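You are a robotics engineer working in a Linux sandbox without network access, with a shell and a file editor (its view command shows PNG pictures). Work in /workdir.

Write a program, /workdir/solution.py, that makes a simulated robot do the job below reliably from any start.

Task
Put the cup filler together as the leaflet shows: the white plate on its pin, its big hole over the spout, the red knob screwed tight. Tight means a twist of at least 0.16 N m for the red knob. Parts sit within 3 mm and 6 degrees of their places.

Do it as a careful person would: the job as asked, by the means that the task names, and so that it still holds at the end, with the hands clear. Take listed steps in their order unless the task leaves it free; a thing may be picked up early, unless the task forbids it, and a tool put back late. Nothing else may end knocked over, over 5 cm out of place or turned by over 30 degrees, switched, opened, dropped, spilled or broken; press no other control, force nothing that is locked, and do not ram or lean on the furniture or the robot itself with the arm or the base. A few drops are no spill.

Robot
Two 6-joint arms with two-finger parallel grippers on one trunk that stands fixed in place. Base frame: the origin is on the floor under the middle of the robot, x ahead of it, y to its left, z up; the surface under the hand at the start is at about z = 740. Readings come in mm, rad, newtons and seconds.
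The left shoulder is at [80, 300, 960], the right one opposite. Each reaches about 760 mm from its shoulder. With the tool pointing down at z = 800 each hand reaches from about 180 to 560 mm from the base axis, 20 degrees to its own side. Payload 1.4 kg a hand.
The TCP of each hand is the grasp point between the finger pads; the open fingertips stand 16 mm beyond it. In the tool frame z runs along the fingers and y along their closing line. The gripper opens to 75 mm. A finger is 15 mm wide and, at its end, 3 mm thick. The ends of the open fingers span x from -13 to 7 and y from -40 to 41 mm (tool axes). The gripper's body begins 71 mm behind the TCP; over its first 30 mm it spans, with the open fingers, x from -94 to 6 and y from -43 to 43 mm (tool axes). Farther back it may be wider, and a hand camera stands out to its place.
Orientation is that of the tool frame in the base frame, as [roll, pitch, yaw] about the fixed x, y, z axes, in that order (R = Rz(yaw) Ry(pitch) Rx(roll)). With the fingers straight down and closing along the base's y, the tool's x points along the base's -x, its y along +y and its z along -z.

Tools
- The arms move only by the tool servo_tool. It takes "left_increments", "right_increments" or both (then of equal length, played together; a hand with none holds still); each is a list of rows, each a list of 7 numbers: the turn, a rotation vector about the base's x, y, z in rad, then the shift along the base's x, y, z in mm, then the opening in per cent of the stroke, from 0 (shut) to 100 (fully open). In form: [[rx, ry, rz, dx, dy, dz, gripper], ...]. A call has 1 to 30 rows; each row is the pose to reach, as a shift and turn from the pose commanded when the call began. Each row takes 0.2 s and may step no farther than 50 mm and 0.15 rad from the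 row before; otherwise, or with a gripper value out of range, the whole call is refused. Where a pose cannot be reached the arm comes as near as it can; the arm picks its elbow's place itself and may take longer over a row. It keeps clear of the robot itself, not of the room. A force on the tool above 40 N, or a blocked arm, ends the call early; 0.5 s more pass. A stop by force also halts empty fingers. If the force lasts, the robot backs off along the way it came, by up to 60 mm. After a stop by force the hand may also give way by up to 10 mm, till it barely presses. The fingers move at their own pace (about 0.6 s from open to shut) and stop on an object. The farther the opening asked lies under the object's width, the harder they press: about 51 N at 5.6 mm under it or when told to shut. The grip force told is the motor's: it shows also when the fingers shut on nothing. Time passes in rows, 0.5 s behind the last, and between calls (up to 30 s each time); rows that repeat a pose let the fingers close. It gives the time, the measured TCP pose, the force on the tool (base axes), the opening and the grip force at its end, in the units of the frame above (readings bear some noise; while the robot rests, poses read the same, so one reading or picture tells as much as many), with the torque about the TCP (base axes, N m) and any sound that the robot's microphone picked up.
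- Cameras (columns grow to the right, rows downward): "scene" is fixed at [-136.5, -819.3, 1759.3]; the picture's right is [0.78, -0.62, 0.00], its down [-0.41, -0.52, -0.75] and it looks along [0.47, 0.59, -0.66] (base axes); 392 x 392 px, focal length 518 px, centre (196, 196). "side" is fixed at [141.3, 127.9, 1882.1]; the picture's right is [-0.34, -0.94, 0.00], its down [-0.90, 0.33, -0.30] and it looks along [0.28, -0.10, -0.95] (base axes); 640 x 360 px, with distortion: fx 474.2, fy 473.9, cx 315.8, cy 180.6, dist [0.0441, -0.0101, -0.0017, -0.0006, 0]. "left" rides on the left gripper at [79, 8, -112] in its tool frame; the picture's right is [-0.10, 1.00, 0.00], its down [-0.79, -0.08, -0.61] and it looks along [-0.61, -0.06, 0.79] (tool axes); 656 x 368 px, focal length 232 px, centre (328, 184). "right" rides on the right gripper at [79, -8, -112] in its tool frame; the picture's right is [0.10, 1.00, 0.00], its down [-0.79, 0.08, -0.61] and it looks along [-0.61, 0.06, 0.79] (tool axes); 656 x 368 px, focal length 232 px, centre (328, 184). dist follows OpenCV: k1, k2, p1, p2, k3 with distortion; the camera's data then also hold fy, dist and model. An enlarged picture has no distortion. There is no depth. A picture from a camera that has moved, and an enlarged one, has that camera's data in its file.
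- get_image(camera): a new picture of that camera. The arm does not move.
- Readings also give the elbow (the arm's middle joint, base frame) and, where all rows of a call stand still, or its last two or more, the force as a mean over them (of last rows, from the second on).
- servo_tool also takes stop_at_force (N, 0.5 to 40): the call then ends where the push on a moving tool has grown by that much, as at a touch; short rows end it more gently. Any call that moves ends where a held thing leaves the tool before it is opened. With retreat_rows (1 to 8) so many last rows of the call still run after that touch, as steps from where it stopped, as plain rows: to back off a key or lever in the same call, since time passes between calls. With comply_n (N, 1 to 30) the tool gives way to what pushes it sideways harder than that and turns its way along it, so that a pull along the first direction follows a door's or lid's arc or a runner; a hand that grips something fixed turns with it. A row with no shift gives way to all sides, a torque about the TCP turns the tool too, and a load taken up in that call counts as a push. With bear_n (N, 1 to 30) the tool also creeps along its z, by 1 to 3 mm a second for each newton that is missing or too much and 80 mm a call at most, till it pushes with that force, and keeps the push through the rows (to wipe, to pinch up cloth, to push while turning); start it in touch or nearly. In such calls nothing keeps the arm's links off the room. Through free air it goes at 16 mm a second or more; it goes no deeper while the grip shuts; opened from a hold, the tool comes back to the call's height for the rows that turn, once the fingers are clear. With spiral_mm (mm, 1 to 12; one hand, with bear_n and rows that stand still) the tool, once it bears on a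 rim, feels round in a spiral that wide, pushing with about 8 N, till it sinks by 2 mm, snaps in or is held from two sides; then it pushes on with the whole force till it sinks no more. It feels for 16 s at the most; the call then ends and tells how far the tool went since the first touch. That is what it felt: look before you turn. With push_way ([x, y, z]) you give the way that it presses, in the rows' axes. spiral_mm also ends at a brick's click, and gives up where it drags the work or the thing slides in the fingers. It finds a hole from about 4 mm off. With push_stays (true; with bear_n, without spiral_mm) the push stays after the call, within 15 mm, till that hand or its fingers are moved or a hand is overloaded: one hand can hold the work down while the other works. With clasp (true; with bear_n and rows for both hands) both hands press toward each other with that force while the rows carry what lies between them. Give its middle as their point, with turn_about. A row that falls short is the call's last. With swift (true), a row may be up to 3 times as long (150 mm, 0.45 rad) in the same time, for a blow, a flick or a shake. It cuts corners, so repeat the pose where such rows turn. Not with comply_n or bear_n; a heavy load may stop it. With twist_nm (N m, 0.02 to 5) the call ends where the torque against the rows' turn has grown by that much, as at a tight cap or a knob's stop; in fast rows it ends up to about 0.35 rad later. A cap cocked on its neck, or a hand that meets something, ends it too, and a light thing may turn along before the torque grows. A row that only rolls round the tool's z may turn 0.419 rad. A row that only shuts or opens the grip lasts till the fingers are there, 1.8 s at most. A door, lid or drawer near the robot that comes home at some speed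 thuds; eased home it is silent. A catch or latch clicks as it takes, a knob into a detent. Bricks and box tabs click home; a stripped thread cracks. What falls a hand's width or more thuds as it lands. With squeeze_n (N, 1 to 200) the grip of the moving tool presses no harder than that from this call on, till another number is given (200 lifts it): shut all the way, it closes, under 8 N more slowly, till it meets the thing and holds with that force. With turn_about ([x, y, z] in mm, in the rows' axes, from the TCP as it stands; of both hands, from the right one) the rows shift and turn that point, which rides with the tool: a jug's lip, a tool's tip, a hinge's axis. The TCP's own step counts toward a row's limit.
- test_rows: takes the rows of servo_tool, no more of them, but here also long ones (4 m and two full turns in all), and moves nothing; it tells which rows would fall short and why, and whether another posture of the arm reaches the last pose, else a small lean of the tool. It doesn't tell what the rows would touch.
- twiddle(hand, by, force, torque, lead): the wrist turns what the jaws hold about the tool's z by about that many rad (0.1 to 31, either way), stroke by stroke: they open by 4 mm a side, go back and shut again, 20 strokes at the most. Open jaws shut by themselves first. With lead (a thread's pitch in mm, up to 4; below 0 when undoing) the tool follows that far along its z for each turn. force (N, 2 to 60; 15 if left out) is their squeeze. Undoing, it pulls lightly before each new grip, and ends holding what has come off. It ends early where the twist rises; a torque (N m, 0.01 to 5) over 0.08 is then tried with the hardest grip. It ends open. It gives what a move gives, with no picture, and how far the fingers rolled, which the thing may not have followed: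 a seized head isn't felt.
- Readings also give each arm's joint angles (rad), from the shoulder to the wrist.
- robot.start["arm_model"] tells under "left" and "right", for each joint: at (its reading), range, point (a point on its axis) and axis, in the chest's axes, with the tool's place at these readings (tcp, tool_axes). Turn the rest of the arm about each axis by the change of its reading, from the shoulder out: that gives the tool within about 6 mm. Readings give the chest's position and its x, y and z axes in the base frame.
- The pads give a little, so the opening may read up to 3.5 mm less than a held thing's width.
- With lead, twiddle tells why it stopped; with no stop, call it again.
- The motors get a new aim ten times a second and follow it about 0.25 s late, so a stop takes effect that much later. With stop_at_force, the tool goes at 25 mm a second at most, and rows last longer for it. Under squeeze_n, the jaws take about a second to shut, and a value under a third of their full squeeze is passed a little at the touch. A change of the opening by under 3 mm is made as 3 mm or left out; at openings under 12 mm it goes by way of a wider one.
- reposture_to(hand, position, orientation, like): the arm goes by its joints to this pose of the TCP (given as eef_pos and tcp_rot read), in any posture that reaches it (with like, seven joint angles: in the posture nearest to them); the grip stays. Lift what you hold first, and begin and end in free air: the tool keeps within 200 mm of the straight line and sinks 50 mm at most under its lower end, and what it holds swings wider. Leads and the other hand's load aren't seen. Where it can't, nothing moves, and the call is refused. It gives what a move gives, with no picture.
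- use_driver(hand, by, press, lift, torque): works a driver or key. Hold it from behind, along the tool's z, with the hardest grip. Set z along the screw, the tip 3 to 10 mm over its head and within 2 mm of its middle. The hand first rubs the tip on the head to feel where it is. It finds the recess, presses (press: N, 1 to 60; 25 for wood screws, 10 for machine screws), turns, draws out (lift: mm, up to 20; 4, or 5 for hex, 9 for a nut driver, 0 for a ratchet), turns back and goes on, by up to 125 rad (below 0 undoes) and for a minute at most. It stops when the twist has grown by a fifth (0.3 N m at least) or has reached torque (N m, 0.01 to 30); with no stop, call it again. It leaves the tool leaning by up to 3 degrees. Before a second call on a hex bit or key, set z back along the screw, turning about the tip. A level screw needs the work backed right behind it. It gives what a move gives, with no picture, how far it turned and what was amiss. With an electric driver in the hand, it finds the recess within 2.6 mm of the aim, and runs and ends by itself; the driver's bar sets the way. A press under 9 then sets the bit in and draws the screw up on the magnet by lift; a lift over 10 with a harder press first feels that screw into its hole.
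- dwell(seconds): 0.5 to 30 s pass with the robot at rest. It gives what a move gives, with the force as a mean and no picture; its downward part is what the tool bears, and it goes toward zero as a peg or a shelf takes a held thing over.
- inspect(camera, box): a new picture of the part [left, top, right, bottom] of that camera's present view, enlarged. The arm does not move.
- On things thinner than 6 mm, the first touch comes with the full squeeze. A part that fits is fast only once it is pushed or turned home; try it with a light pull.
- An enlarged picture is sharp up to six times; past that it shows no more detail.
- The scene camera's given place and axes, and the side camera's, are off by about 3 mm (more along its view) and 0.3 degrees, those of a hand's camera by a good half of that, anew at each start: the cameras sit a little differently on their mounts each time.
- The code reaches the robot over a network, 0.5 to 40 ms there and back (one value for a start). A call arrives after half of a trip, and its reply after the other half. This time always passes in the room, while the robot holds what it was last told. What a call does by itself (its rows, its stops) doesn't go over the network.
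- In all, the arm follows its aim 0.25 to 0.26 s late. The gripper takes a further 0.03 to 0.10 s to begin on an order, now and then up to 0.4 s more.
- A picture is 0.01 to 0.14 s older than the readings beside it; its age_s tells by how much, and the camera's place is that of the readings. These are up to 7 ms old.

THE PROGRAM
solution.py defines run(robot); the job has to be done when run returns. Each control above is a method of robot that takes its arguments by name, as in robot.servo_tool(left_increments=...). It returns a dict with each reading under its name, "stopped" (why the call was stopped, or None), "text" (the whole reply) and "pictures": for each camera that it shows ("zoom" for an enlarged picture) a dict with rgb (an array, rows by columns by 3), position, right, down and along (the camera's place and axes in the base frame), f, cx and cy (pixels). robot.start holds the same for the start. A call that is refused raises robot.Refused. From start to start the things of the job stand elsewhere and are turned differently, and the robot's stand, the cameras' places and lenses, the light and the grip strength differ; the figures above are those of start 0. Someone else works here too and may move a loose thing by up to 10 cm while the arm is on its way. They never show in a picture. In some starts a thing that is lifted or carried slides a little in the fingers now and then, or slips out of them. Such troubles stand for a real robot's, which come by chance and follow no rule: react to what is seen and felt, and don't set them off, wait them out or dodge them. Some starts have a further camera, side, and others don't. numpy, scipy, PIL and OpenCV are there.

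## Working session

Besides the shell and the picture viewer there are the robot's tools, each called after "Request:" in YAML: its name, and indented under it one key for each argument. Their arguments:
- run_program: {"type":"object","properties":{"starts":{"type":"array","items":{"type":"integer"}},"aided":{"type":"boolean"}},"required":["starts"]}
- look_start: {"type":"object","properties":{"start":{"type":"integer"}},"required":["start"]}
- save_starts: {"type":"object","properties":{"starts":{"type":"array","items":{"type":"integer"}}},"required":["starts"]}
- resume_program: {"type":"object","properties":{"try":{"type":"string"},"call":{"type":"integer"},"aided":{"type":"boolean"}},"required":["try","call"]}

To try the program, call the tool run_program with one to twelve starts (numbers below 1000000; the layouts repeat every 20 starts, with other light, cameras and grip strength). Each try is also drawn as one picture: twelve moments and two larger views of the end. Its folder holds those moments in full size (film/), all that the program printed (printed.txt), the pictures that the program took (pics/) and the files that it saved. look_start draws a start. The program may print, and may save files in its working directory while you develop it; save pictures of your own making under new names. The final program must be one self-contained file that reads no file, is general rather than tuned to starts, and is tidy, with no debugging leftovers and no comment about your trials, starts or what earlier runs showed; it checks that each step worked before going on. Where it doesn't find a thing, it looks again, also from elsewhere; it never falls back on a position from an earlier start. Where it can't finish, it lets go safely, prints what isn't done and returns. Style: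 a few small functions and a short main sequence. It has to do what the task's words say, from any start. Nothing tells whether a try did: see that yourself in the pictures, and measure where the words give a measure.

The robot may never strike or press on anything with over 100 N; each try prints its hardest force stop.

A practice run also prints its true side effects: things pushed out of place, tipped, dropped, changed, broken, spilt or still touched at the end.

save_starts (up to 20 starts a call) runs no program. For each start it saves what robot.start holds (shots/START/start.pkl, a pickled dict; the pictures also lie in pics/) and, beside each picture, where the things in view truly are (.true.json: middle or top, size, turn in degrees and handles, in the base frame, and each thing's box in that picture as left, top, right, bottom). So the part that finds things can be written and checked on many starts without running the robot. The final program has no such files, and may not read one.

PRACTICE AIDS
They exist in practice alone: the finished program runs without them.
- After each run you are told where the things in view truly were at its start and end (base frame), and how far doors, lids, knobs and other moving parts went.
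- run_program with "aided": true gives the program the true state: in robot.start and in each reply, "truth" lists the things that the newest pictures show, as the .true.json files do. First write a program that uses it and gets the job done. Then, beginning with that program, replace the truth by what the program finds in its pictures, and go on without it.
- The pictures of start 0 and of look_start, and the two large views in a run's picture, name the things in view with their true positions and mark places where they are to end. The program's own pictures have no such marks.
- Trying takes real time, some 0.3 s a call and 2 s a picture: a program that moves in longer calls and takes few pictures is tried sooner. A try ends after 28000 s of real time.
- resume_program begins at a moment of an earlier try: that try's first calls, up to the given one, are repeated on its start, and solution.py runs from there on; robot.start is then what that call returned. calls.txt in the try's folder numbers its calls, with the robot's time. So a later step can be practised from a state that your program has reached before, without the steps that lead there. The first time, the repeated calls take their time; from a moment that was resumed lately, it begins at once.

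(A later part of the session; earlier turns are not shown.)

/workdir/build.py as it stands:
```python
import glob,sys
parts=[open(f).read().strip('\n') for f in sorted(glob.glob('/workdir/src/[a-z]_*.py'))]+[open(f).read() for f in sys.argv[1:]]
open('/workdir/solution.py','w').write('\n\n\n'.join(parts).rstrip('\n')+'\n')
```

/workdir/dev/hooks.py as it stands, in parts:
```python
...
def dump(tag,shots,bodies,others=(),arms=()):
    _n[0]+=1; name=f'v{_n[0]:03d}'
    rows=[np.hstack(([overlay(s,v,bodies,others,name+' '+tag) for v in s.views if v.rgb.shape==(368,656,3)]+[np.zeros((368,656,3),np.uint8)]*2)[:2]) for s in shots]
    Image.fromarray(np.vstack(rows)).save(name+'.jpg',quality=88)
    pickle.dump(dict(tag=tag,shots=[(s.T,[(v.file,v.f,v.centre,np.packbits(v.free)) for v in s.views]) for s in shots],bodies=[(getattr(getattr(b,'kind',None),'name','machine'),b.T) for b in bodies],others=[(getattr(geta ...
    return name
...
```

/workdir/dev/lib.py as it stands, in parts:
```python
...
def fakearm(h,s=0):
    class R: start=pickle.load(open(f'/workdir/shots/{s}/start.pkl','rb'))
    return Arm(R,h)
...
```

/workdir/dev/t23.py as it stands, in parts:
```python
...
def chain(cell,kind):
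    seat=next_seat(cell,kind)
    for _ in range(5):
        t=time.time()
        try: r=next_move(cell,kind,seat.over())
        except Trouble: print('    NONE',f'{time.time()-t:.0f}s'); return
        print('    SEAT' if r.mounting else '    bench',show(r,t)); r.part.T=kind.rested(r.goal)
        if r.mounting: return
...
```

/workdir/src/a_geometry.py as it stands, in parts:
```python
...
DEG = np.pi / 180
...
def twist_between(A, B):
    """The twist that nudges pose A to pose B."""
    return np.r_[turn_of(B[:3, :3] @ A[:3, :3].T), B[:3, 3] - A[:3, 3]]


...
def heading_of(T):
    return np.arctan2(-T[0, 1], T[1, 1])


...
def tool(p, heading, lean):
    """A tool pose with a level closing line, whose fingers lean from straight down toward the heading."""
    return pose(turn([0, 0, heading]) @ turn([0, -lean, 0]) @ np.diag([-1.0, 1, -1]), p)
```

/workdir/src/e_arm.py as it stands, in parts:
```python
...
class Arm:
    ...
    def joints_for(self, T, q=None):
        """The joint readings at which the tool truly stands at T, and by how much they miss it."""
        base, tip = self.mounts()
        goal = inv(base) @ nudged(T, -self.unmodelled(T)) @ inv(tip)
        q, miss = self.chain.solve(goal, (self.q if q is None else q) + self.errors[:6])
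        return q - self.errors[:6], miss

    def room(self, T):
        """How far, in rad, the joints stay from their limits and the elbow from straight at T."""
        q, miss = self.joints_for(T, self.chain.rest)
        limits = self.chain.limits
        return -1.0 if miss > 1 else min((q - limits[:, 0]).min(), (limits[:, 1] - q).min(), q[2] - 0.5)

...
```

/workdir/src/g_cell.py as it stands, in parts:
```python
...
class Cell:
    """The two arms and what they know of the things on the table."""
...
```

Request:
run_program:
  starts: [110,112,113,114,115,116]

```text
start 110: the program ran to its end; ended at 978 s after 831 calls; force stops 0; side effects: none; picture: runs/023_start110/film.png
truly, at the start (base frame, mm): orange spout middle [367.0, 173.0, 768.0], turned -103.0 degrees; white slide plate middle [572.0, 260.0, 751.0], turned -85.0 degrees; cup wheel middle [562.0, -196.0, 751.0], turned -88.0 degrees; blue dosing cup middle [343.0, -7.0, 758.0], turned -90.0 degrees; blue dosing cup middle [337.0, -202.0, 758.0], turned -118.0 degrees; blue dosing cup middle [414.0, -306.0, 758.0], turned -83.0 degrees; blue dosing cup middle [589.0, -371.0, 758.0], turned -110.0 degrees; black bridge middle [453.0, 456.0, 752.0], turned 29.0 degrees; steel hopper middle [755.0, -239.0, 786.0], turned -105.0 degrees; red knob middle [344.0, 285.0, 750.0], turned -107.0 degrees; blue clamp frame middle [555.0, -540.0, 758.0], turned -90.0 degrees; thumb nut middle [455.0, -580.0, 746.0], turned -90.0 degrees; frame rest middle [555.0, -540.0, 748.0], turned -90.0 degrees; cup filler leaflet middle [793.0, 105.0, 873.0], turned -93.0 degrees
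truly, at the end (base frame, mm): orange spout middle [482.0, 40.0, 814.0], turned -106.0 degrees; white slide plate middle [530.0, 39.0, 856.0], turned -90.0 degrees; cup wheel middle [530.0, 40.0, 878.0], turned -92.0 degrees; blue dosing cup middle [578.0, 39.0, 870.0], turned -95.0 degrees; blue dosing cup middle [482.0, 41.0, 870.0], turned -115.0 degrees; blue dosing cup middle [529.0, -9.0, 870.0], turned -81.0 degrees; blue dosing cup middle [532.0, 88.0, 870.0], turned -113.0 degrees; black bridge middle [578.0, 40.0, 891.0], turned -90.0 degrees; steel hopper middle [579.0, 40.0, 936.0], turned -92.0 degrees; red knob middle [530.0, 40.0, 899.0], turned -120.0 degrees; thumb nut middle [455.0, -580.0, 746.0], turned -90.0 degrees; blue clamp frame middle [555.0, -540.0, 758.0], turned -90.0 degrees; frame rest middle [555.0, -540.0, 748.0], turned -90.0 degrees
687 the bridge is not in the fingers

start 112: the program ran to its end; ended at 980 s after 774 calls; force stops 0; side effects: none; picture: runs/023_start112/film.png
truly, at the start (base frame, mm): orange spout middle [385.0, 218.0, 768.0], turned -76.0 degrees; white slide plate middle [588.0, 247.0, 751.0], turned -92.0 degrees; cup wheel middle [582.0, -199.0, 751.0], turned -97.0 degrees; blue dosing cup middle [313.0, -60.0, 758.0], turned -78.0 degrees; blue dosing cup middle [426.0, -145.0, 758.0], turned -97.0 degrees; blue dosing cup middle [388.0, -286.0, 758.0], turned -97.0 degrees; blue dosing cup middle [515.0, -351.0, 758.0], turned -82.0 degrees; black bridge middle [484.0, 464.0, 752.0], turned -2.0 degrees; steel hopper middle [689.0, -378.0, 786.0], turned -90.0 degrees; red knob middle [469.0, 192.0, 750.0], turned -106.0 degrees; blue clamp frame middle [555.0,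 -540.0, 758.0], turned -90.0 degrees; thumb nut middle [455.0, -580.0, 746.0], turned -90.0 degrees; frame rest middle [555.0, -540.0, 748.0], turned -90.0 degrees
truly, at the end (base frame, mm): orange spout middle [482.0, 40.0, 814.0], turned -79.0 degrees; white slide plate middle [530.0, 41.0, 856.0], turned -90.0 degrees; cup wheel middle [530.0, 40.0, 878.0], turned -90.0 degrees; blue dosing cup middle [578.0, 41.0, 870.0], turned -74.0 degrees; blue dosing cup middle [483.0, 40.0, 870.0], turned -95.0 degrees; blue dosing cup middle [530.0, 88.0, 870.0], turned -96.0 degrees; blue dosing cup middle [530.0, -8.0, 870.0], turned -81.0 degrees; black bridge middle [578.0, 40.0, 891.0], turned -90.0 degrees; steel hopper middle [578.0, 41.0, 936.0], turned -95.0 degrees; red knob middle [530.0, 40.0, 899.0], turned -81.0 degrees; thumb nut middle [455.0, -580.0, 746.0], turned -90.0 degrees; blue clamp frame middle [555.0, -540.0, 758.0], turned -90.0 degrees; frame rest middle [555.0, -540.0, 748.0], turned -90.0 degrees
216 the cup is not in the fingers
502 the knob is no longer where it was

start 113: the program ran to its end; ended at 874 s after 707 calls; force stops 0; side effects: none; picture: runs/023_start113/film.png
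truly, at the start (base frame, mm): orange spout middle [412.0, 241.0, 768.0], turned -113.0 degrees; white slide plate middle [601.0, 246.0, 751.0], turned -79.0 degrees; cup wheel middle [557.0, -205.0, 751.0], turned -90.0 degrees; blue dosing cup middle [441.0, -101.0, 758.0], turned -93.0 degrees; blue dosing cup middle [361.0, -104.0, 758.0], turned -112.0 degrees; blue dosing cup middle [331.0, -272.0, 758.0], turned -110.0 degrees; blue dosing cup middle [501.0, -347.0, 758.0], turned -101.0 degrees; black bridge middle [660.0, 427.0, 752.0], turned -10.0 degrees; steel hopper middle [714.0, -346.0, 786.0], turned -69.0 degrees; red knob middle [323.0, 194.0, 750.0], turned -107.0 degrees; blue clamp frame middle [555.0, -540.0, 758.0], turned -90.0 degrees; thumb nut middle [455.0, -580.0, 746.0], turned -90.0 degrees; frame rest middle [555.0, -540.0, 748.0], turned -90.0 degrees
truly, at the end (base frame, mm): orange spout middle [482.0, 39.0, 814.0], turned -113.0 degrees; white slide plate middle [531.0, 40.0, 856.0], turned -90.0 degrees; cup wheel middle [530.0, 40.0, 878.0], turned -89.0 degrees; blue dosing cup middle [578.0, 40.0, 870.0], turned -91.0 degrees; blue dosing cup middle [530.0, 88.0, 870.0], turned -109.0 degrees; blue dosing cup middle [531.0, -7.0, 870.0], turned -112.0 degrees; blue dosing cup middle [482.0, 40.0, 870.0], turned -97.0 degrees; black bridge middle [578.0, 40.0, 891.0], turned -90.0 degrees; steel hopper middle [577.0, 40.0, 936.0], turned -48.0 degrees; red knob middle [530.0, 40.0, 899.0], turned -119.0 degrees; thumb nut middle [455.0, -580.0, 746.0], turned -90.0 degrees; blue clamp frame middle [555.0, -540.0, 758.0], turned -90.0 degrees; frame rest middle [555.0, -540.0, 748.0], turned -90.0 degrees

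start 114: the program ran to its end; ended at 951 s after 745 calls; force stops 0; side effects: none; picture: runs/023_start114/film.png
truly, at the start (base frame, mm): orange spout middle [407.0, 228.0, 768.0], turned -97.0 degrees; white slide plate middle [583.0, 280.0, 751.0], turned -89.0 degrees; cup wheel middle [571.0, -177.0, 751.0], turned -77.0 degrees; blue dosing cup middle [416.0, -73.0, 758.0], turned -62.0 degrees; blue dosing cup middle [361.0, -198.0, 758.0], turned -122.0 degrees; blue dosing cup middle [429.0, -301.0, 758.0], turned -97.0 degrees; blue dosing cup middle [520.0, -323.0, 758.0], turned -75.0 degrees; black bridge middle [479.0, 449.0, 752.0], turned 7.0 degrees; steel hopper middle [642.0, -345.0, 786.0], turned -100.0 degrees; red knob middle [394.0, 314.0, 750.0], turned -89.0 degrees; blue clamp frame middle [555.0, -540.0, 758.0], turned -90.0 degrees; thumb nut middle [455.0, -580.0, 746.0], turned -90.0 degrees; frame rest middle [555.0, -540.0, 748.0], turned -90.0 degrees
truly, at the end (base frame, mm): orange spout middle [482.0, 40.0, 814.0], turned -100.0 degrees; white slide plate middle [531.0, 40.0, 856.0], turned -90.0 degrees; cup wheel middle [530.0, 40.0, 878.0], turned -90.0 degrees; blue dosing cup middle [579.0, 40.0, 870.0], turned -60.0 degrees; blue dosing cup middle [530.0, -8.0, 870.0], turned -120.0 degrees; blue dosing cup middle [530.0, 88.0, 870.0], turned -99.0 degrees; blue dosing cup middle [482.0, 41.0, 870.0], turned -78.0 degrees; black bridge middle [578.0, 40.0, 891.0], turned -90.0 degrees; steel hopper middle [578.0, 41.0, 936.0], turned -104.0 degrees; red knob middle [530.0, 40.0, 899.0], turned -75.0 degrees; thumb nut middle [455.0, -580.0, 746.0], turned -90.0 degrees; blue clamp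 frame middle [555.0, -540.0, 758.0], turned -90.0 degrees; frame rest middle [555.0, -540.0, 748.0], turned -90.0 degrees
80 the plate is not in the fingers

start 115: the program ran to its end; ended at 818 s after 557 calls; force stops 0; side effects: none; picture: runs/023_start115/film.png
truly, at the start (base frame, mm): orange spout middle [339.0, 157.0, 768.0], turned -88.0 degrees; white slide plate middle [587.0, 235.0, 751.0], turned -66.0 degrees; cup wheel middle [607.0, -173.0, 751.0], turned -79.0 degrees; blue dosing cup middle [432.0, -140.0, 758.0], turned -61.0 degrees; blue dosing cup middle [324.0, -109.0, 758.0], turned -118.0 degrees; blue dosing cup middle [385.0, -235.0, 758.0], turned -69.0 degrees; blue dosing cup middle [469.0, -228.0, 758.0], turned -106.0 degrees; black bridge middle [513.0, 440.0, 752.0], turned -2.0 degrees; steel hopper middle [649.0, -332.0, 786.0], turned -92.0 degrees; red knob middle [377.0, 241.0, 750.0], turned -103.0 degrees; blue clamp frame middle [555.0, -540.0, 758.0], turned -90.0 degrees; thumb nut middle [455.0, -580.0, 746.0], turned -90.0 degrees; frame rest middle [555.0, -540.0, 748.0], turned -90.0 degrees
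truly, at the end (base frame, mm): orange spout middle [482.0, 39.0, 814.0], turned -89.0 degrees; white slide plate middle [530.0, 40.0, 856.0], turned -90.0 degrees; cup wheel middle [530.0, 40.0, 878.0], turned -90.0 degrees; blue dosing cup middle [432.0, -140.0, 758.0], turned -61.0 degrees; blue dosing cup middle [324.0, -111.0, 758.0], turned -112.0 degrees; blue dosing cup middle [385.0, -235.0, 758.0], turned -69.0 degrees; blue dosing cup middle [469.0, -228.0, 758.0], turned -106.0 degrees; black bridge middle [513.0, 440.0, 752.0], turned -2.0 degrees; steel hopper middle [649.0, -332.0, 786.0], turned -92.0 degrees; red knob middle [377.0, 241.0, 750.0], turned -103.0 degrees; thumb nut middle [455.0, -580.0, 746.0], turned -90.0 degrees; blue clamp frame middle [555.0, -540.0, 758.0], turned -90.0 degrees; frame rest middle [555.0, -540.0, 748.0], turned -90.0 degrees
229 the cup is not in the fingers
270 the cup is not in the fingers
311 the cup is not in the fingers
352 the cup is not in the fingers
393 the cup is not in the fingers
473 the cup is not in the fingers
514 the cup is not in the fingers
555 the cup is not in the fingers
Stopped: the cup is not in the fingers. Not done: cup, cup, cup, cup, knob, bridge, hopper.

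start 116: the program ran to its end; ended at 862 s after 731 calls; force stops 0; side effects: none; picture: runs/023_start116/film.png
truly, at the start (base frame, mm): orange spout middle [404.0, 130.0, 768.0], turned -97.0 degrees; white slide plate middle [578.0, 246.0, 751.0], turned -92.0 degrees; cup wheel middle [653.0, -203.0, 751.0], turned -93.0 degrees; blue dosing cup middle [387.0, -28.0, 758.0], turned -56.0 degrees; blue dosing cup middle [307.0, -124.0, 758.0], turned -60.0 degrees; blue dosing cup middle [451.0, -152.0, 758.0], turned -90.0 degrees; blue dosing cup middle [520.0, -376.0, 758.0], turned -94.0 degrees; black bridge middle [478.0, 433.0, 752.0], turned 8.0 degrees; steel hopper middle [654.0, -358.0, 786.0], turned -77.0 degrees; red knob middle [418.0, 316.0, 750.0], turned -51.0 degrees; blue clamp frame middle [555.0, -540.0, 758.0], turned -90.0 degrees; thumb nut middle [455.0, -580.0, 746.0], turned -90.0 degrees; frame rest middle [555.0, -540.0, 748.0], turned -90.0 degrees; cup filler leaflet middle [804.0, 140.0, 873.0], turned -85.0 degrees
truly, at the end (base frame, mm): orange spout middle [483.0, 40.0, 814.0], turned -99.0 degrees; white slide plate middle [530.0, 40.0, 856.0], turned -90.0 degrees; cup wheel middle [530.0, 40.0, 878.0], turned -90.0 degrees; blue dosing cup middle [578.0, 40.0, 870.0], turned -54.0 degrees; blue dosing cup middle [530.0, -8.0, 870.0], turned -59.0 degrees; blue dosing cup middle [530.0, 88.0, 870.0], turned -91.0 degrees; blue dosing cup middle [483.0, 39.0, 870.0], turned -92.0 degrees; black bridge middle [578.0, 41.0, 891.0], turned -90.0 degrees; steel hopper middle [578.0, 41.0, 936.0], turned -71.0 degrees; red knob middle [530.0, 40.0, 899.0], turned -30.0 degrees; thumb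 nut middle [455.0, -580.0, 746.0], turned -90.0 degrees
```

```bash
cd /workdir && python3 dev/st.py 023; awk '/SNAP/{n++} n==4' runs/023_start115/log.txt | cut -c1-230 | head -20; echo; awk '/SNAP/{n++} n==4' runs/023_start112/log.txt | cut -c1-230 | head -16
```

```text
start110 sp8|pl15|wh9|cu7|cu10|cu10|cu7|kn10|br0 [stop #687] !687 in the fingers!|br6|ho8~2°9
start112 sp6|pl6|wh12|cu0 !216 in the fingers!|cu12|cu8|cu8|cu8|kn0 !502 where it was!|kn9|br5|ho5
start113 sp5|pl14|wh9|cu4 [mate]|cu5 [mate] [mate] [mate]|cu8|cu7|kn12|br7|ho6
start114 sp5|pl0 [stop #80] !80 in the fingers!|pl13|wh14|cu5|cu9|cu4|cu6|kn9|br4|ho9
start115 sp8|pl10|wh8|cu0 !229 in the fingers!|cu0 !270 in the fingers!|cu0 !311 in the fingers!|cu0 !352 in the fingers!|cu0 !393 in the fingers! [mate] [mate] [mate] [mate] [mate] [mate] [mate] [mate] [mate] [mate] [mate] [mate] [mate] [mate] [mate] [mate] [mate] [mate] [mate] [mate]|cu0 !473 in the fingers!|cu0 !514 in the fingers!|cu0 !555 in the fingers!
start116 sp4|pl12|wh10|cu7|cu11|cu8|cu5|kn9|br6|ho10
SNAP 214 214
plan cup seat [ 321.5 -127.   740. ] tilt 0 cost 61 left w 45.4 take h-6 l40 place h-8 l40 [578.5  18.3 852. ] tilt 0 11.2s
    #215 r n23 by w[-13.2  23.2 -16.9] d[-226.  -312.8   29. ] at [ 299. -289.  981.] lag [-0.5  0.6 -1.9] F[0.5, 1.0, -0.4] M[0.04, -0.02, -0.05] gap 40.3 el 1.95   
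    #216 l n22 by w[ 0.7  9.  59.5] d[-140.7 -299.4 -200.4] at [ 317. -127.  827.] lag [ 0.  -0.1 -0.6] F[-0.6, 1.0, 1.5] M[0.02, -0.01, -0.04] gap 64.8 el 1.59   
  relook v040 True 0.81/274 part w[-0.  0. -0.] d[-1.8 -0.4  0. ] arm w[ 0.4 -0.2  0. ] d[ 0.  -0.  -1.8]
    #219 l n5 by w[-0.4  0.5  0.8] d[ -1.8  -0.7 -24.5] at [ 317. -127.  825.] lag [ 1.8  0.7 24.5] F[-0.7, 0.6, 1.4] M[0.03, 0.02, -0.03] gap 64.8 el 1.59   ["left hand out of reach, approached as far as the arm can: row 1 (row 1
  relook v041 True 0.82/274 part w[-0. -0. -0.] d[ 0. -0. -0.] arm w[0. 0. 0.] d[ 0. -0. -0.]
    #222 l n7 by w[-0.4  0.5  0.8] d[ -1.8  -1.  -46.5] at [ 317. -127.  825.] lag [ 1.8  1.  46.5] F[0.2, 0.5, 0.9] M[0.02, 0.01, -0.01] gap 64.8 el 1.59   ["left hand out of reach, approached as far as the arm can: row 1 (row 1:
  relook v042 True 0.82/274 part w[ 0. -0. -0.] d[ 0. -0. -0.] arm w[-0.1  0.   0. ] d[ 0.  -0.  -0.1]
    #225 l n7 by w[-0.5  0.5  0.7] d[ -1.8  -1.  -46.5] at [ 317. -127.  825.] lag [ 1.8  1.  46.4] F[-0.9, 0.8, 0.2] M[0.01, -0.01, -0.02] gap 64.8 el 1.59   ["left hand out of reach, approached as far as the arm can: row 1 (row 
  relook v043 True 0.81/274 part w[ 0. -0. -0.] d[ 0.  -0.1 -0. ] arm w[-0.  0.  0.] d[ 0.  -0.   0.1]
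    #228 l n7 by w[-0.4  0.5  0.7] d[ -1.8  -1.  -46.4] at [ 317. -127.  825.] lag [ 1.8  1.1 46.4] F[-0.5, 0.5, 1.3] M[0.01, 0.02, 0.0] gap 64.8 el 1.59   ["left hand out of reach, approached as far as the arm can: row 1 (row 1: 
    #229 l n3 by w[0. 0. 0.] d[0. 0. 0.] at [ 317. -127.  825.] lag [ 0.6 -0.5  0. ] F[0.0, 0.1, 0.0] M[0.0, 0.0, 0.01] gap 0.0 el 1.59   
TROUBLE cup 229 the cup is not in the fingers
    #230 l n3 by w[0. 0. 0.] d[0. 0. 0.] at [ 317. -127.  825.] lag [ 0.1 -0.1  0.1] F[0.9, -0.6, 0.8] M[-0.02, 0.0, 0.0] gap 55.5 el 1.59   
    #231 l n6 by w[ 0. -0. -0.] d[-0.   0.6 45. ] at [ 319. -127.  869.] lag [ 1.1  0.6 -1.5] F[1.3, -2.7, -0.7] M[0.0, -0.02, 0.02] gap 55.5 el 1.52   
    #232 l n19 by w[  2.9   4.  -21.3] d[-42.  315.3 157.6] at [ 279.  182. 1029.] lag [-1.2 -2.5 -0.2] F[0.9, 0.3, 1.9] M[-0.03, -0.01, 0.02] gap 55.5 el 2.06   
    #234 l n11 by w[ 9.3 21.5  6.8] d[ 23.2 114.5 -48.3] at [300. 291. 985.] lag [0.6 0.4 1.9] F[0.2, 1.1, 1.4] M[-0.02, -0.01, -0.02] gap 55.5 el 1.92   
    #235 r n11 by w[ 10.7 -20.4   8. ] d[-22.8 105.2  49.5] at [ 280. -185. 1030.] lag [ 0.2 -0.8  1.8] F[1.1, 0.8, 1.2] M[-0.02, 0.05, 0.0] gap 40.3 el 2.04   
    #237 r n10 by w[-10.2  20.2  -8.5] d[  25.7 -100.5  -49.5] at [ 300. -290.  984.] lag [ 0.8 -0.3  1.3] F[-0.3, -0.1, 0.3] M[-0.01, 0.01, 0.02] gap 40.3 el 1.93   

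SNAP 201 201
plan cup seat [300.4 -56.9 740. ] tilt 0 cost 61 left w 45.4 take h-18 l40 place h-22 l40 [565.3  47.9 852. ] tilt 0 12.3s
    #202 r n24 by w[-12.7  30.9  -3.2] d[-222.1 -340.8   33.6] at [ 301. -289.  983.] lag [1.6 1.6 0.8] F[1.3, 0.7, 0.7] M[0.03, 0.0, -0.02] gap 40.3 el 1.89   
    #203 l n19 by w[ 7.1  2.4 47.2] d[-145.1 -233.1 -199.2] at [296. -56. 831.] lag [ 0.5 -1.1  3. ] F[0.1, 0.1, 0.8] M[0.01, 0.05, 0.02] gap 64.2 el 1.97   
  relook v037 True 0.83/274 part w[-0.  0.  0.] d[0.5 0.2 0. ] arm w[ 0.2 -0.2  0. ] d[ 0.  -0.  -0.2]
    #206 l n5 by w[-0.3  0.3  0.6] d[ -0.2   1.2 -29.6] at [296. -56. 831.] lag [ 0.2 -1.2 29.6] F[0.3, 0.0, 1.1] M[0.01, 0.02, 0.0] gap 64.2 el 1.97   ["left hand out of reach, approached as far as the arm can: row 1 (row 1: the 
  relook v038 True 0.84/274 part w[-0.  0.  0.] d[ 0.  -0.1 -0. ] arm w[-0.  0.  0.] d[ 0. -0. -0.]
    #209 l n8 by w[-0.3  0.3  0.6] d[ -0.2   1.1 -51.4] at [296. -56. 831.] lag [ 0.2 -1.  51.3] F[-0.7, 0.2, 0.9] M[0.01, 0.0, -0.02] gap 64.2 el 1.97   ["left hand out of reach, approached as far as the arm can: row 1 (row 1: th
  relook v039 True 0.83/274 part w[-0.  0.  0.] d[ 0.  0. -0.] arm w[-0.  -0.1  0. ] d[ 0.  -0.   0.1]
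    #212 l n8 by w[-0.3  0.2  0.6] d[ -0.2   1.  -51.4] at [296. -56. 831.] lag [ 0.2 -1.  51.4] F[-0.5, -0.2, 1.7] M[0.02, 0.04, -0.02] gap 64.2 el 1.97   ["left hand out of reach, approached as far as the arm can: row 1 (row 1: 
  relook v040 True 0.83/274 part w[-0.  0.  0.] d[ 0. -0. -0.] arm w[ 0. -0.  0.] d[ 0.  -0.  -0.1]
    #215 l n8 by w[-0.3  0.3  0.6] d[ -0.2   1.  -51.3] at [296. -56. 831.] lag [ 0.2 -1.  51.3] F[-0.1, -0.2, 0.5] M[0.01, 0.06, -0.02] gap 64.2 el 1.97   ["left hand out of reach, approached as far as the arm can: row 1 (row 1: 
    #216 l n3 by w[0. 0. 0.] d[0. 0. 0.] at [296. -57. 830.] lag [-0.2 -0.2 -0.3] F[-0.7, 0.4, 0.3] M[-0.03, 0.02, -0.01] gap 0.0 el 1.97   
TROUBLE cup 216 the cup is not in the fingers
    #217 l n3 by w[0. 0. 0.] d[0. 0. 0.] at [297. -56. 830.] lag [0.4 0.2 0.1] F[-0.2, -0.1, 0.0] M[0.0, -0.01, 0.0] gap 55.2 el 1.97   
    #218 l n6 by w[ 0.  0. -0.] d[ 0.1  0.1 44.7] at [297. -55. 874.] lag [ 0.4  1.1 -1.8] F[0.6, 0.1, -1.5] M[0.02, -0.03, 0.01] gap 55.2 el 1.90   
```

```bash
cd /workdir && grep -h "out of reach" runs/023_*/log.txt | sed 's/.*\["/["/' | cut -c1-420 | sed 's/[0-9]\+/N/g' | sort | uniq -c | sort -rn | head; for r in 018 020 021; do echo $r; grep -c "out of reach" runs/${r}_*/log.txt | grep -v ':0'; done; grep -h "^plan cup" runs/021_*/log.txt | cut -c1-150 | head -12;  grep -h "^plan cup" runs/023_*/log.txt | cut -c1-150
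```

```text
     58 ["left hand out of reach, approached as far as the arm can: row N (row N: the arm would meet the robot's body; short by N.N mm and N.N rad)"]
      2     #N r nN by w[ N.  -N.N  N.N] d[-N.N N.N  N.N] at [ N. -N. N.] lag [  N.N -N.N  -N.N] F[N.N, -N.N, N.N] M[N.N, N.N, -N.N] gap N.N el N.N   ['right hand out of reach, approached as far as the arm can: row N (row N: the arm would meet the other arm; short by N.N mm and N.N rad)']
      2     #N r nN by w[ N.  -N.N  N.N] d[-N.  N.N  N.N] at [ N. -N. N.] lag [  N.  -N.N  -N.N] F[N.N, N.N, N.N] M[N.N, N.N, N.N] gap N.N el N.N   ['right hand out of reach, approached as far as the arm can: row N (row N: the arm would meet the other arm; short by N.N mm and N.N rad)']
      1     #N r nN by w[ N.N -N.N  N.N] d[N.N N.N  N.N] at [ N. -N.  N.] lag [ -N.N -N.N  -N.N] F[-N.N, -N.N, -N.N] M[-N.N, -N.N, N.N] gap N.N el N.N   ['right hand out of reach, approached as far as the arm can: row N (row N: the arm would meet the other arm; short by N.N mm and N.N rad)']
      1     #N r nN by w[ N.N -N.N  N.N] d[N.  N.N  N.N] at [ N. -N.  N.] lag [-N.N -N.N -N.N] F[-N.N, -N.N, -N.N] M[-N.N, N.N, -N.N] gap N.N el N.N   ['right hand out of reach, approached as far as the arm can: row N (row N: the arm would meet the other arm; short by N.N mm and N.N rad)']
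      1     #N r nN by w[ N.N -N.N  N.N] d[ N.N N.N  N.N] at [ N. -N.  N.] lag [-N.N -N.N  -N.N] F[-N.N, -N.N, -N.N] M[N.N, -N.N, -N.N] gap N.N el N.N   ['right hand out of reach, approached as far as the arm can: row N (row N: the arm would meet the other arm; short by N.N mm and N.N rad)']
      1     #N r nN by w[ N.N -N.N  N. ] d[-N.N N.N  N.N] at [ N. -N. N.] lag [  N.N -N.N  -N.N] F[-N.N, -N.N, N.N] M[N.N, N.N, N.N] gap N.N el N.N   ['right hand out of reach, approached as far as the arm can: row N (row N: the arm would meet the other arm; short by N.N mm and N.N rad)']
      1     #N r nN by w[ N.N -N.N   N.N] d[-N.N N.N  N.N] at [ N. -N. N.] lag [  N.N -N.N  -N.N] F[-N.N, -N.N, -N.N] M[-N.N, -N.N, N.N] gap N.N el N.N   ['right hand out of reach, approached as far as the arm can: row N (row N: the arm would meet the other arm; short by N.N mm and N.N rad)']
      1     #N r nN by w[ N.N -N.   N.N] d[-N.N N.N  N.N] at [ N. -N. N.] lag [  N.N -N.N  -N.N] F[-N.N, -N.N, N.N] M[N.N, N.N, -N.N] gap N.N el N.N   ['right hand out of reach, approached as far as the arm can: row N (row N: the arm would meet the other arm; short by N.N mm and N.N rad)']
      1     #N r nN by w[ N.N -N.   N.N] d[-N.N N.N  N.N] at [ N. -N. N.] lag [  N.N -N.N  -N.N] F[-N.N, -N.N, -N.N] M[N.N, N.N, N.N] gap N.N el N.N   ['right hand out of reach, approached as far as the arm can: row N (row N: the arm would meet the other arm; short by N.N mm and N.N rad)']
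018
runs/018_start13/log.txt:4
runs/018_start14/log.txt:3
020
runs/020_start19/log.txt:3
runs/020_start20/log.txt:2
runs/020_start23/log.txt:5
runs/020_start44/log.txt:1
021
runs/021_start100/log.txt:2
runs/021_start104/log.txt:1
runs/021_start106/log.txt:2
plan cup [ 447.3 -203.3] cost 69 right lean 45 head 15 15 3.9s
plan cup [ 522.2 -344.7] cost 69 right lean 45 head 15 15 3.8s
plan cup [ 438.5 -101.1] cost 61 left lean 40 head -23 -23 7.8s
plan cup [ 431.  -330.5] cost 69 right lean 45 head 30 15 3.5s
plan cup [ 447.3 -203.3] cost 87 right lean 40 head 53 52 4.1s
plan cup [ 522.2 -344.7] cost 87 right lean 40 head 52 52 3.6s
plan cup [ 431.  -330.5] cost 87 right lean 40 head 52 52 3.4s
plan cup [ 522.2 -344.7] cost 43 right lean 30 head 52 52 2.1s
plan cup [ 431.  -330.5] cost 43 right lean 30 head 52 52 2.1s
plan cup [ 431.  -330.5] cost 43 right lean 30 head 15 15 2.0s
plan cup [390.9 -13. ] cost 69 left lean 45 head -15 -15 8.9s
plan cup [ 541.1 -312.2] cost 77 right lean 50 head 8 7 4.2s
plan cup seat [358.1   0.1 740. ] tilt 0 cost 61 left w 45.4 take h-10 l40 place h-13 l40 [595.3  55.2 852. ] tilt 0 11.1s
plan cup seat [ 628.1 -357.7  740. ] tilt 0 cost 99 right w 45.4 take h49 l40 place h48 l40 [545.5 101.6 851.9] tilt 0 7.3s
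plan cup seat [ 444.  -299.7  740. ] tilt 0 cost 44 right w 45.4 take h38 l30 place h40 l30 [549.5   5.6 852.1] tilt 0 2.5s
plan cup seat [ 363.4 -196.8  740. ] tilt 0 cost 43 right w 45.4 take h29 l30 place h32 l30 [499.6  52.  851.9] tilt 0 1.5s
plan cup seat [300.4 -56.9 740. ] tilt 0 cost 61 left w 45.4 take h-18 l40 place h-22 l40 [565.3  47.9 852. ] tilt 0 12.3s
plan cup seat [300.9 -55.6 740. ] tilt 0 cost 61 left w 45.4 take h-25 l40 place h-22 l40 [565.3  47.9 852. ] tilt 0 12.3s
plan cup seat [ 380.9 -279.1  740. ] tilt 0 cost 126 right w 45.4 take h53 l45 place h54 l45 [516.7  95.3 851.9] tilt 0 7.6s
plan cup seat [ 507.9 -345.4  740. ] tilt 0 cost 52 right w 45.4 take h44 l35 place h46 l35 [518.4  -0.8 852. ] tilt 0 3.5s
plan cup seat [ 415.8 -138.4  740. ] tilt 0 cost 48 right w 45.4 take h28 l30 place h31 l30 [469.6  46.2 851.9] tilt 0 1.6s
plan cup seat [ 438.3 -105.5  740. ] tilt 0 cost 61 left w 45.4 take h-16 l40 place h-15 l40 [574.5  34.3 852. ] tilt 0 13.1s
plan cup seat [ 354.9 -109.4  740. ] tilt 0 cost 40 left w 45.4 take h-41 l25 place h-38 l25 [526.8  82.2 851.9] tilt 0 8.6s
plan cup seat [ 324.3 -280.8  740. ] tilt 0 cost 49 right w 45.4 take h39 l30 place h37 l30 [526.5 -13.8 851.9] tilt 0 2.8s
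plan cup seat [ 498.2 -356.2  740. ] tilt 0 cost 43 right w 45.4 take h19 l30 place h22 l30 [478.6  34.6 852. ] tilt 0 1.4s
plan cup seat [420.2 -72.5 740. ] tilt 0 cost 61 left w 45.4 take h-25 l40 place h-23 l40 [582.2  39.  852. ] tilt 0 12.6s
plan cup seat [ 434.  -300.8  740. ] tilt 0 cost 127 right w 45.4 take h53 l45 place h52 l45 [534.7  86.9 851.9] tilt 0 8.0s
plan cup seat [ 365.8 -196.6  740. ] tilt 0 cost 52 right w 45.4 take h34 l35 place h38 l35 [534.5  -8.9 852. ] tilt 0 3.5s
plan cup seat [ 522.2 -324.6  740. ] tilt 0 cost 43 right w 45.4 take h34 l30 place h30 l30 [486.4  38.9 852. ] tilt 0 1.4s
plan cup seat [ 321.5 -127.   740. ] tilt 0 cost 61 left w 45.4 take h-6 l40 place h-8 l40 [578.5  18.3 852. ] tilt 0 11.2s
plan cup seat [ 322.  -127.1  740. ] tilt 0 cost 61 left w 45.4 take h-6 l40 place h-8 l40 [578.5  18.3 852. ] tilt 0 12.9s
plan cup seat [ 322.  -126.8  740. ] tilt 0 cost 61 left w 45.4 take h-5 l40 place h-8 l40 [578.5  18.3 852. ] tilt 0 12.1s
plan cup seat [ 321.8 -127.3  740. ] tilt 0 cost 61 left w 45.4 take h-6 l40 place h-8 l40 [578.5  18.3 852. ] tilt 0 12.0s
plan cup seat [ 321.7 -126.8  740. ] tilt 0 cost 61 left w 45.4 take h-21 l40 place h-23 l40 [578.5  18.3 852. ] tilt 0 12.0s
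plan cup seat [ 322.  -129.7  740. ] tilt 0 cost 61 left w 45.4 take h-5 l40 place h-8 l40 [578.5  18.3 852. ] tilt 0 11.8s
plan cup seat [ 322.2 -129.6  740. ] tilt 0 cost 61 left w 45.4 take h-5 l40 place h-8 l40 [578.5  18.3 852. ] tilt 0 11.6s
plan cup seat [ 321.6 -128.6  740. ] tilt 0 cost 61 left w 45.4 take h-6 l40 place h-8 l40 [578.5  18.3 852. ] tilt 0 11.8s
plan cup seat [407.5 -42.1 740. ] tilt 0 cost 61 left w 45.4 take h-6 l40 place h-5 l40 [595.8  34.6 852. ] tilt 0 11.8s
plan cup seat [ 477.4 -163.6  740. ] tilt 0 cost 127 right w 45.4 take h57 l45 place h55 l45 [546.1  80.2 851.9] tilt 0 7.6s
plan cup seat [ 332.5 -141.1  740. ] tilt 0 cost 52 right w 45.4 take h45 l35 place h48 l35 [550.2 -15.6 851.9] tilt 0 3.3s
plan cup seat [ 558.1 -386.2  740. ] tilt 0 cost 44 right w 45.4 take h30 l30 place h33 l30 [500.2  30.1 851.9] tilt 0 1.4s
```

```bash
cd /workdir && grep -B3 -A3 "stopped in" runs/023_start110/log.txt runs/023_start114/log.txt -h | grep -v twist_nm | grep -A2 -B2 "#687\|#80 " | cut -c1-420; echo; grep -B4 -A2 "TROUBLE knob" runs/023_start112/log.txt | cut -c1-250; echo; awk '/SNAP/{n++} n==8' runs/023_start115/log.txt | cut -c1-330 | grep -v relook | sed -n 1,50p | grep -n "mate\|other arm" | head -4
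```

```text
    #685 l n5 by w[-0.  0.  0.] d[-0.1  0.1 25. ] at [450. 465. 793.] lag [ 0.1 -1.  -2.1] F[1.1, -0.4, -2.1] M[0.04, -0.01, -0.04] gap 54.7 el 1.85   
    #686 r n21 by w[ 20.2 -27.8  45.6] d[223.4 202.9  66.3] at [ 525.  -84. 1030.] lag [ 1.3 -1.1 -0.2] F[-2.9, -0.3, -2.4] M[-0.01, -0.01, 0.02] gap 55.9 el 1.32   
    #687 l n30 by w[ -0.3   2.4 -87.9] d[  89.1 -310.3  166.8] at [495. 339. 797.] lag [ -50.8  179.8 -163. ] F[-0.8, -0.2, -0.1] M[0.02, -0.01, 0.03] gap 0.0 el 1.95  stopped in row 10 (left hand): the held thing left the tool; the commanded pose is now the measured one 
TROUBLE bridge 687 the bridge is not in the fingers
    #688 l n3 by w[0. 0. 0.] d[0. 0. 0.] at [495. 339. 797.] lag [-0.1  0.3  0. ] F[0.7, 0.0, -0.5] M[0.01, -0.02, -0.03] gap 65.7 el 1.95   
--
  relook v012 True 0.77/440 part w[ 0. -0. -0.] d[ 0.3 -0.3 -0. ] arm w[-0.1  0.   0. ] d[ 0.  -0.   0.1]
    #79 l n3 by w[0. 0. 0.] d[0. 0. 0.] at [586. 283. 766.] lag [-0.2  0.5 -0.7] F[-0.6, -0.1, 0.4] M[-0.03, -0.01, -0.02] gap 31.3 el 1.42   
    #80 l n5 by w[-0.  0.  0.] d[-0.1  0.1 24.9] at [586. 282. 788.] lag [-0.4 -0.7 -2.9] F[2.0, 0.7, -0.4] M[0.03, -0.03, 0.0] gap 0.0 el 1.40  stopped in row 5 (left hand): the held thing left the tool; the commanded pose is now the measured one 
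TROUBLE plate 80 the plate is not in the fingers
    #81 l n3 by w[0. 0. 0.] d[0. 0. 0.] at [586. 283. 788.] lag [ 0.   0.1 -0.1] F[-1.3, 0.0, 0.5] M[0.02, -0.01, -0.02] gap 41.8 el 1.40   

plan knob seat [454.2 198.2 740. ] tilt 0 cost 66 left w 30 take h-58 l40 place h16 l40 [517.3  47.2 888.9] tilt 0 2.2s
    #499 r n22 by w[ -9.8  19.8 -10.8] d[-170.7 -338.9   42.5] at [ 300. -290.  983.] lag [0.9 0.5 0.5] F[1.3, 1.6, 0.7] M[0.02, 0.03, 0.01] gap 55.2 el 1.87   
    #500 l n10 by w[4.2 1.7 6.6] d[  53.8   14.9 -188.5] at [452. 202. 812.] lag [ 0.  -0.6  1.3] F[-0.5, 0.5, 0.4] M[0.0, -0.01, -0.01] gap 48.7 el 1.97   
  relook v093 False 0.13/238 part w[0. 0. 0.] d[0. 0. 0.] arm w[0. 0. 0.] d[0. 0. 0.]
TROUBLE knob 502 the knob is no longer where it was
    #503 l n14 by w[ 7.   5.3 31.3] d[-170.1  -12.4  214.8] at [ 281.  184. 1028.] lag [ 1.5 -0.9 -1. ] F[1.0, -0.6, 1.1] M[-0.03, -0.03, -0.04] gap 48.7 el 1.99   
    #505 l n11 by w[ 9.4 21.7  7.6] d[ 18.8 103.7 -40.1] at [299. 292. 983.] lag [-0.3  1.5 -0.1] F[-0.2, -0.4, 1.5] M[-0.02, 0.0, 0.0] gap 48.7 el 1.82   

15:    #399 r n11 by w[ 10.5 -20.6   7.5] d[-25.2 108.3  50.3] at [ 281. -205. 1027.] lag [  3.1 -20.8  -2.6] F[-1.3, -2.0, -2.2] M[-0.02, -0.03, 0.04] gap 40.3 el 1.95   ['right hand out of reach, approached as far as the arm can: row 7 (row 7: the arm would meet the other arm; short by 5.0 mm and 0.017 rad)']
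17:    #401 r n5 by w[ 2.2 -4.1  1. ] d[-3.1 20.8  2.6] at [ 282. -204. 1028.] lag [  3.6 -20.1  -1.7] F[-1.9, -1.5, 0.0] M[0.01, 0.03, 0.01] gap 40.3 el 1.95   ['right hand out of reach, approached as far as the arm can: row 1 (row 1: the arm would meet the other arm; short by 5.0 mm and 0.017 rad)']
19:    #403 r n5 by w[ 2.2 -4.   0.9] d[-3.6 20.1  1.7] at [ 282. -204. 1028.] lag [  3.6 -20.1  -1.6] F[-0.6, -1.8, -1.4] M[0.02, 0.0, 0.03] gap 40.3 el 1.94   ['right hand out of reach, approached as far as the arm can: row 1 (row 1: the arm would meet the other arm; short by 5.0 mm and 0.017 rad)']
21:    #405 r n5 by w[ 2.2 -4.   0.9] d[-3.6 20.1  1.6] at [ 283. -204. 1027.] lag [  4.1 -19.8  -1.8] F[-0.2, -0.4, 1.2] M[0.0, 0.05, -0.05] gap 40.3 el 1.95   ['right hand out of reach, approached as far as the arm can: row 1 (row 1: the arm would meet the other arm; short by 4.0 mm and 0.017 rad)']
```

```bash
cd /workdir && grep -A14 "TROUBLE cup 393" runs/023_start115/log.txt | sed 's/ F\[.*\] gap/ gap/' | cut -c1-260; grep "#43[6-9]\|#44[0-4]" runs/023_start115/log.txt | sed 's/ F\[.*\] gap/ gap/' | cut -c1-200; python3 - <<'E'
import sys; sys.path.insert(0,'/workdir/dev')
from lib import *
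a=fakearm('left'); print(a.chain.points,a.chain.axes,a.chain.rest,a.chain.tcp, a.chain.shoulder)
E
```

```text
TROUBLE cup 393 the cup is not in the fingers
    #394 l n3 by w[0. 0. 0.] d[0. 0. 0.] at [ 317. -126.  791.] lag [ 0.1  1.4 -1.5] gap 55.9 el 1.79   
    #395 l n6 by w[-0. -0. -0.] d[-0.1  0.7 45.2] at [ 317. -126.  791.] lag [  0.1  -0.6 -45.2] gap 55.9 el 1.79   ["left hand out of reach, approached as far as the arm can: row 1 (row 1: the arm would meet the robot's body; short by 11.0 mm and 0.0 rad)"]
    #396 l n19 by w[ 4.   4.7 -6.9] d[-37.8 316.9 235.2] at [ 317. -123.  809.] lag [  37.6 -313.7 -217.5] gap 55.9 el 1.79   ["left hand out of reach, approached as far as the arm can: row 2 (row 2: the arm would meet the robot's body; short by 23.0 mm and 0.
    #398 l n24 by w[11.8 26.4  0.5] d[-16.3 422.8 166.9] at [ 318. -121.  811.] lag [  16.5 -422.4 -165.4] gap 55.9 el 1.79   ["left hand out of reach, approached as far as the arm can: row 1 (row 1: the arm would meet the robot's body; short by 6.0 mm and 0.0
    #399 r n11 by w[ 10.5 -20.6   7.5] d[-25.2 108.3  50.3] at [ 281. -205. 1027.] lag [  3.1 -20.8  -2.6] gap 40.3 el 1.95   ['right hand out of reach, approached as far as the arm can: row 7 (row 7: the arm would meet the other arm; short by 5.0 mm and 0.017
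    #400 l n4 by w[0. 0. 0.] d[-20  40  10] at [ 318. -122.  811.] lag [ 20.  -40.1  -9.9] gap 55.9 el 1.79   ["left hand out of reach, approached as far as the arm can: row 1 (row 1: the arm would meet the robot's body; short by 23.0 mm and 0.0 rad)"]
    #401 r n5 by w[ 2.2 -4.1  1. ] d[-3.1 20.8  2.6] at [ 282. -204. 1028.] lag [  3.6 -20.1  -1.7] gap 40.3 el 1.95   ['right hand out of reach, approached as far as the arm can: row 1 (row 1: the arm would meet the other arm; short by 5.0 mm and 0.017 rad)']
    #402 l n4 by w[0. 0. 0.] d[-20  40  10] at [ 318. -122.  811.] lag [ 20.1 -40.1  -9.9] gap 55.9 el 1.79   ["left hand out of reach, approached as far as the arm can: row 1 (row 1: the arm would meet the robot's body; short by 23.0 mm and 0.0 rad)"]
    #403 r n5 by w[ 2.2 -4.   0.9] d[-3.6 20.1  1.7] at [ 282. -204. 1028.] lag [  3.6 -20.1  -1.6] gap 40.3 el 1.94   ['right hand out of reach, approached as far as the arm can: row 1 (row 1: the arm would meet the other arm; short by 5.0 mm and 0.017 rad)']
    #404 l n4 by w[0. 0. 0.] d[-20  40  10] at [ 318. -122.  812.] lag [ 20.  -40.   -9.9] gap 55.9 el 1.79   ["left hand out of reach, approached as far as the arm can: row 1 (row 1: the arm would meet the robot's body; short by 23.0 mm and 0.0 rad)"]
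    #405 r n5 by w[ 2.2 -4.   0.9] d[-3.6 20.1  1.6] at [ 283. -204. 1027.] lag [  4.1 -19.8  -1.8] gap 40.3 el 1.95   ['right hand out of reach, approached as far as the arm can: row 1 (row 1: the arm would meet the other arm; short by 4.0 mm and 0.017 rad)']
    #406 l n4 by w[0. 0. 0.] d[-20  40  10] at [ 318. -122.  812.] lag [ 20.  -40.1  -9.9] gap 55.9 el 1.79   ["left hand out of reach, approached as far as the arm can: row 1 (row 1: the arm would meet the robot's body; short by 23.0 mm and 0.0 rad)"]
    #407 r n5 by w[ 2.  -3.7  0.9] d[-4.1 19.8  1.8] at [ 283. -204. 1027.] lag [  4.1 -19.8  -1.8] gap 40.3 el 1.95   ['right hand out of reach, approached as far as the arm can: row 1 (row 1: the arm would meet the other arm; short by 5.0 mm and 0.017 rad)']
    #408 l n4 by w[0. 0. 0.] d[-20  40  10] at [ 318. -122.  812.] lag [ 20.  -40.   -9.9] gap 55.9 el 1.79   ["left hand out of reach, approached as far as the arm can: row 1 (row 1: the arm would meet the robot's body; short by 24.0 mm and 0.0 rad)"]
    #436 l n4 by w[0. 0. 0.] d[-20  40  10] at [ 318. -122.  812.] lag [ 20. -40. -10.] gap 55.9 el 1.79   ["left hand out of reach, approached as far as the arm can: row 1 (row 1: the arm would meet 
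    #437 r n5 by w[ 2.  -3.7  0.9] d[-4.  19.9  1.9] at [ 282. -204. 1027.] lag [  4.  -19.9  -1.9] gap 40.3 el 1.95   ['right hand out of reach, approached as far as the arm can: row 1 (row 1: the ar
    #438 l n4 by w[0. 0. 0.] d[-20  40  10] at [ 318. -122.  812.] lag [ 20. -40. -10.] gap 55.9 el 1.79   ["left hand out of reach, approached as far as the arm can: row 1 (row 1: the arm would meet 
    #440 r n9 by w[-8.5 16.3 -6.9] d[ 19.5 -85.4 -48.2] at [ 299. -290.  984.] lag [-0.3  0.   1.4] gap 40.3 el 1.90   
    #441 l n18 by w[ 1.7 13.1 28.7] d[106.6 271.  140.9] at [423. 142. 956.] lag [ 1.1  0.7 -0.2] gap 55.9 el 1.73   
    #443 l n15 by w[  3.2  15.7 -28. ] d[-124.5  150.5   23.5] at [300. 290. 982.] lag [ 0.7  0.  -0.4] gap 55.9 el 1.94   
    #444 r n15 by w[  3.4 -15.5 -28. ] d[118.5 154.6 -25.4] at [ 421. -142.  955.] lag [-0.5 -1.5 -1.4] gap 40.3 el 1.62   
[[ 60.  300.  -40.9]
 [ 80.  300.    0. ]
 [200.3 300.  235. ]
 [442.6 300.  164.8]
 [482.5 300.1  91. ]
 [443.1 300.2  55.5]] [[ 0.  0. -1.]
 [-0.  1.  0.]
 [-0.  1.  0.]
 [-0.  1.  0.]
 [ 1.  0.  0.]
 [-0. -0.  1.]] [-0.    0.47  1.62  1.04  1.57 -0.  ] [[ -1.    0.    0.  399.7]
 [  0.    1.    0.  300.8]
 [ -0.    0.   -1.  -75.7]
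 [  0.    0.    0.    1. ]] [ 60.  300.  919.1]
```

View /workdir/runs/023_start115/film.png

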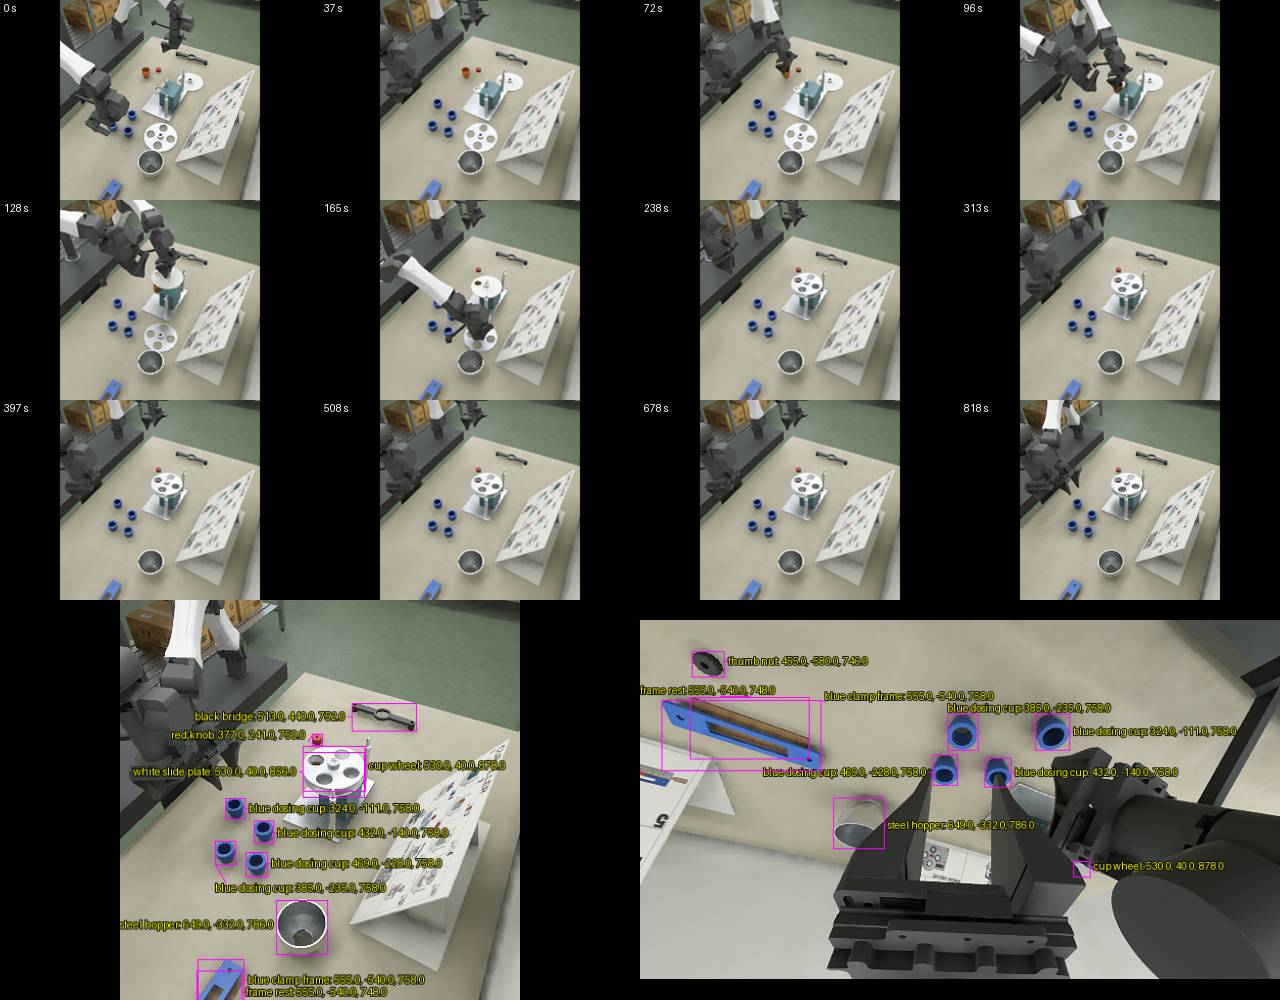

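```bash
cd /workdir && cat > dev/x7.py <<'E'
import pickle
def run(robot):
    rng=np.random.default_rng(1); cell=Cell(robot); out=[]
    while len(out)<700:
        arm=cell.arms[len(out)%2]
        T=tool((rng.uniform(230,430),arm.side*rng.uniform(-220,200),rng.uniform(755,1000)),rng.uniform(-105,105)*DEG,rng.uniform(-30,70)*DEG)
        q,miss=arm.joints_for(T,arm.chain.rest)
        if arm.room(T)<0.03: continue
        via=tool((480,arm.side*120,930),heading_of(T),30*DEG)
        rows=[[*map(float,twist_between(arm.read,X)),100.] for X in (via,T)]
        r=robot.test_rows(**{arm.hand+'_increments':rows})
        out.append((arm.hand,T,q,r['text']))
        if len(out)<5: print({k:v for k,v in r.items() if k!='pictures'})
    pickle.dump(out,open('body.pkl','wb'))
E
python3 build.py dev/x7.py
```

```text
(no output)
```

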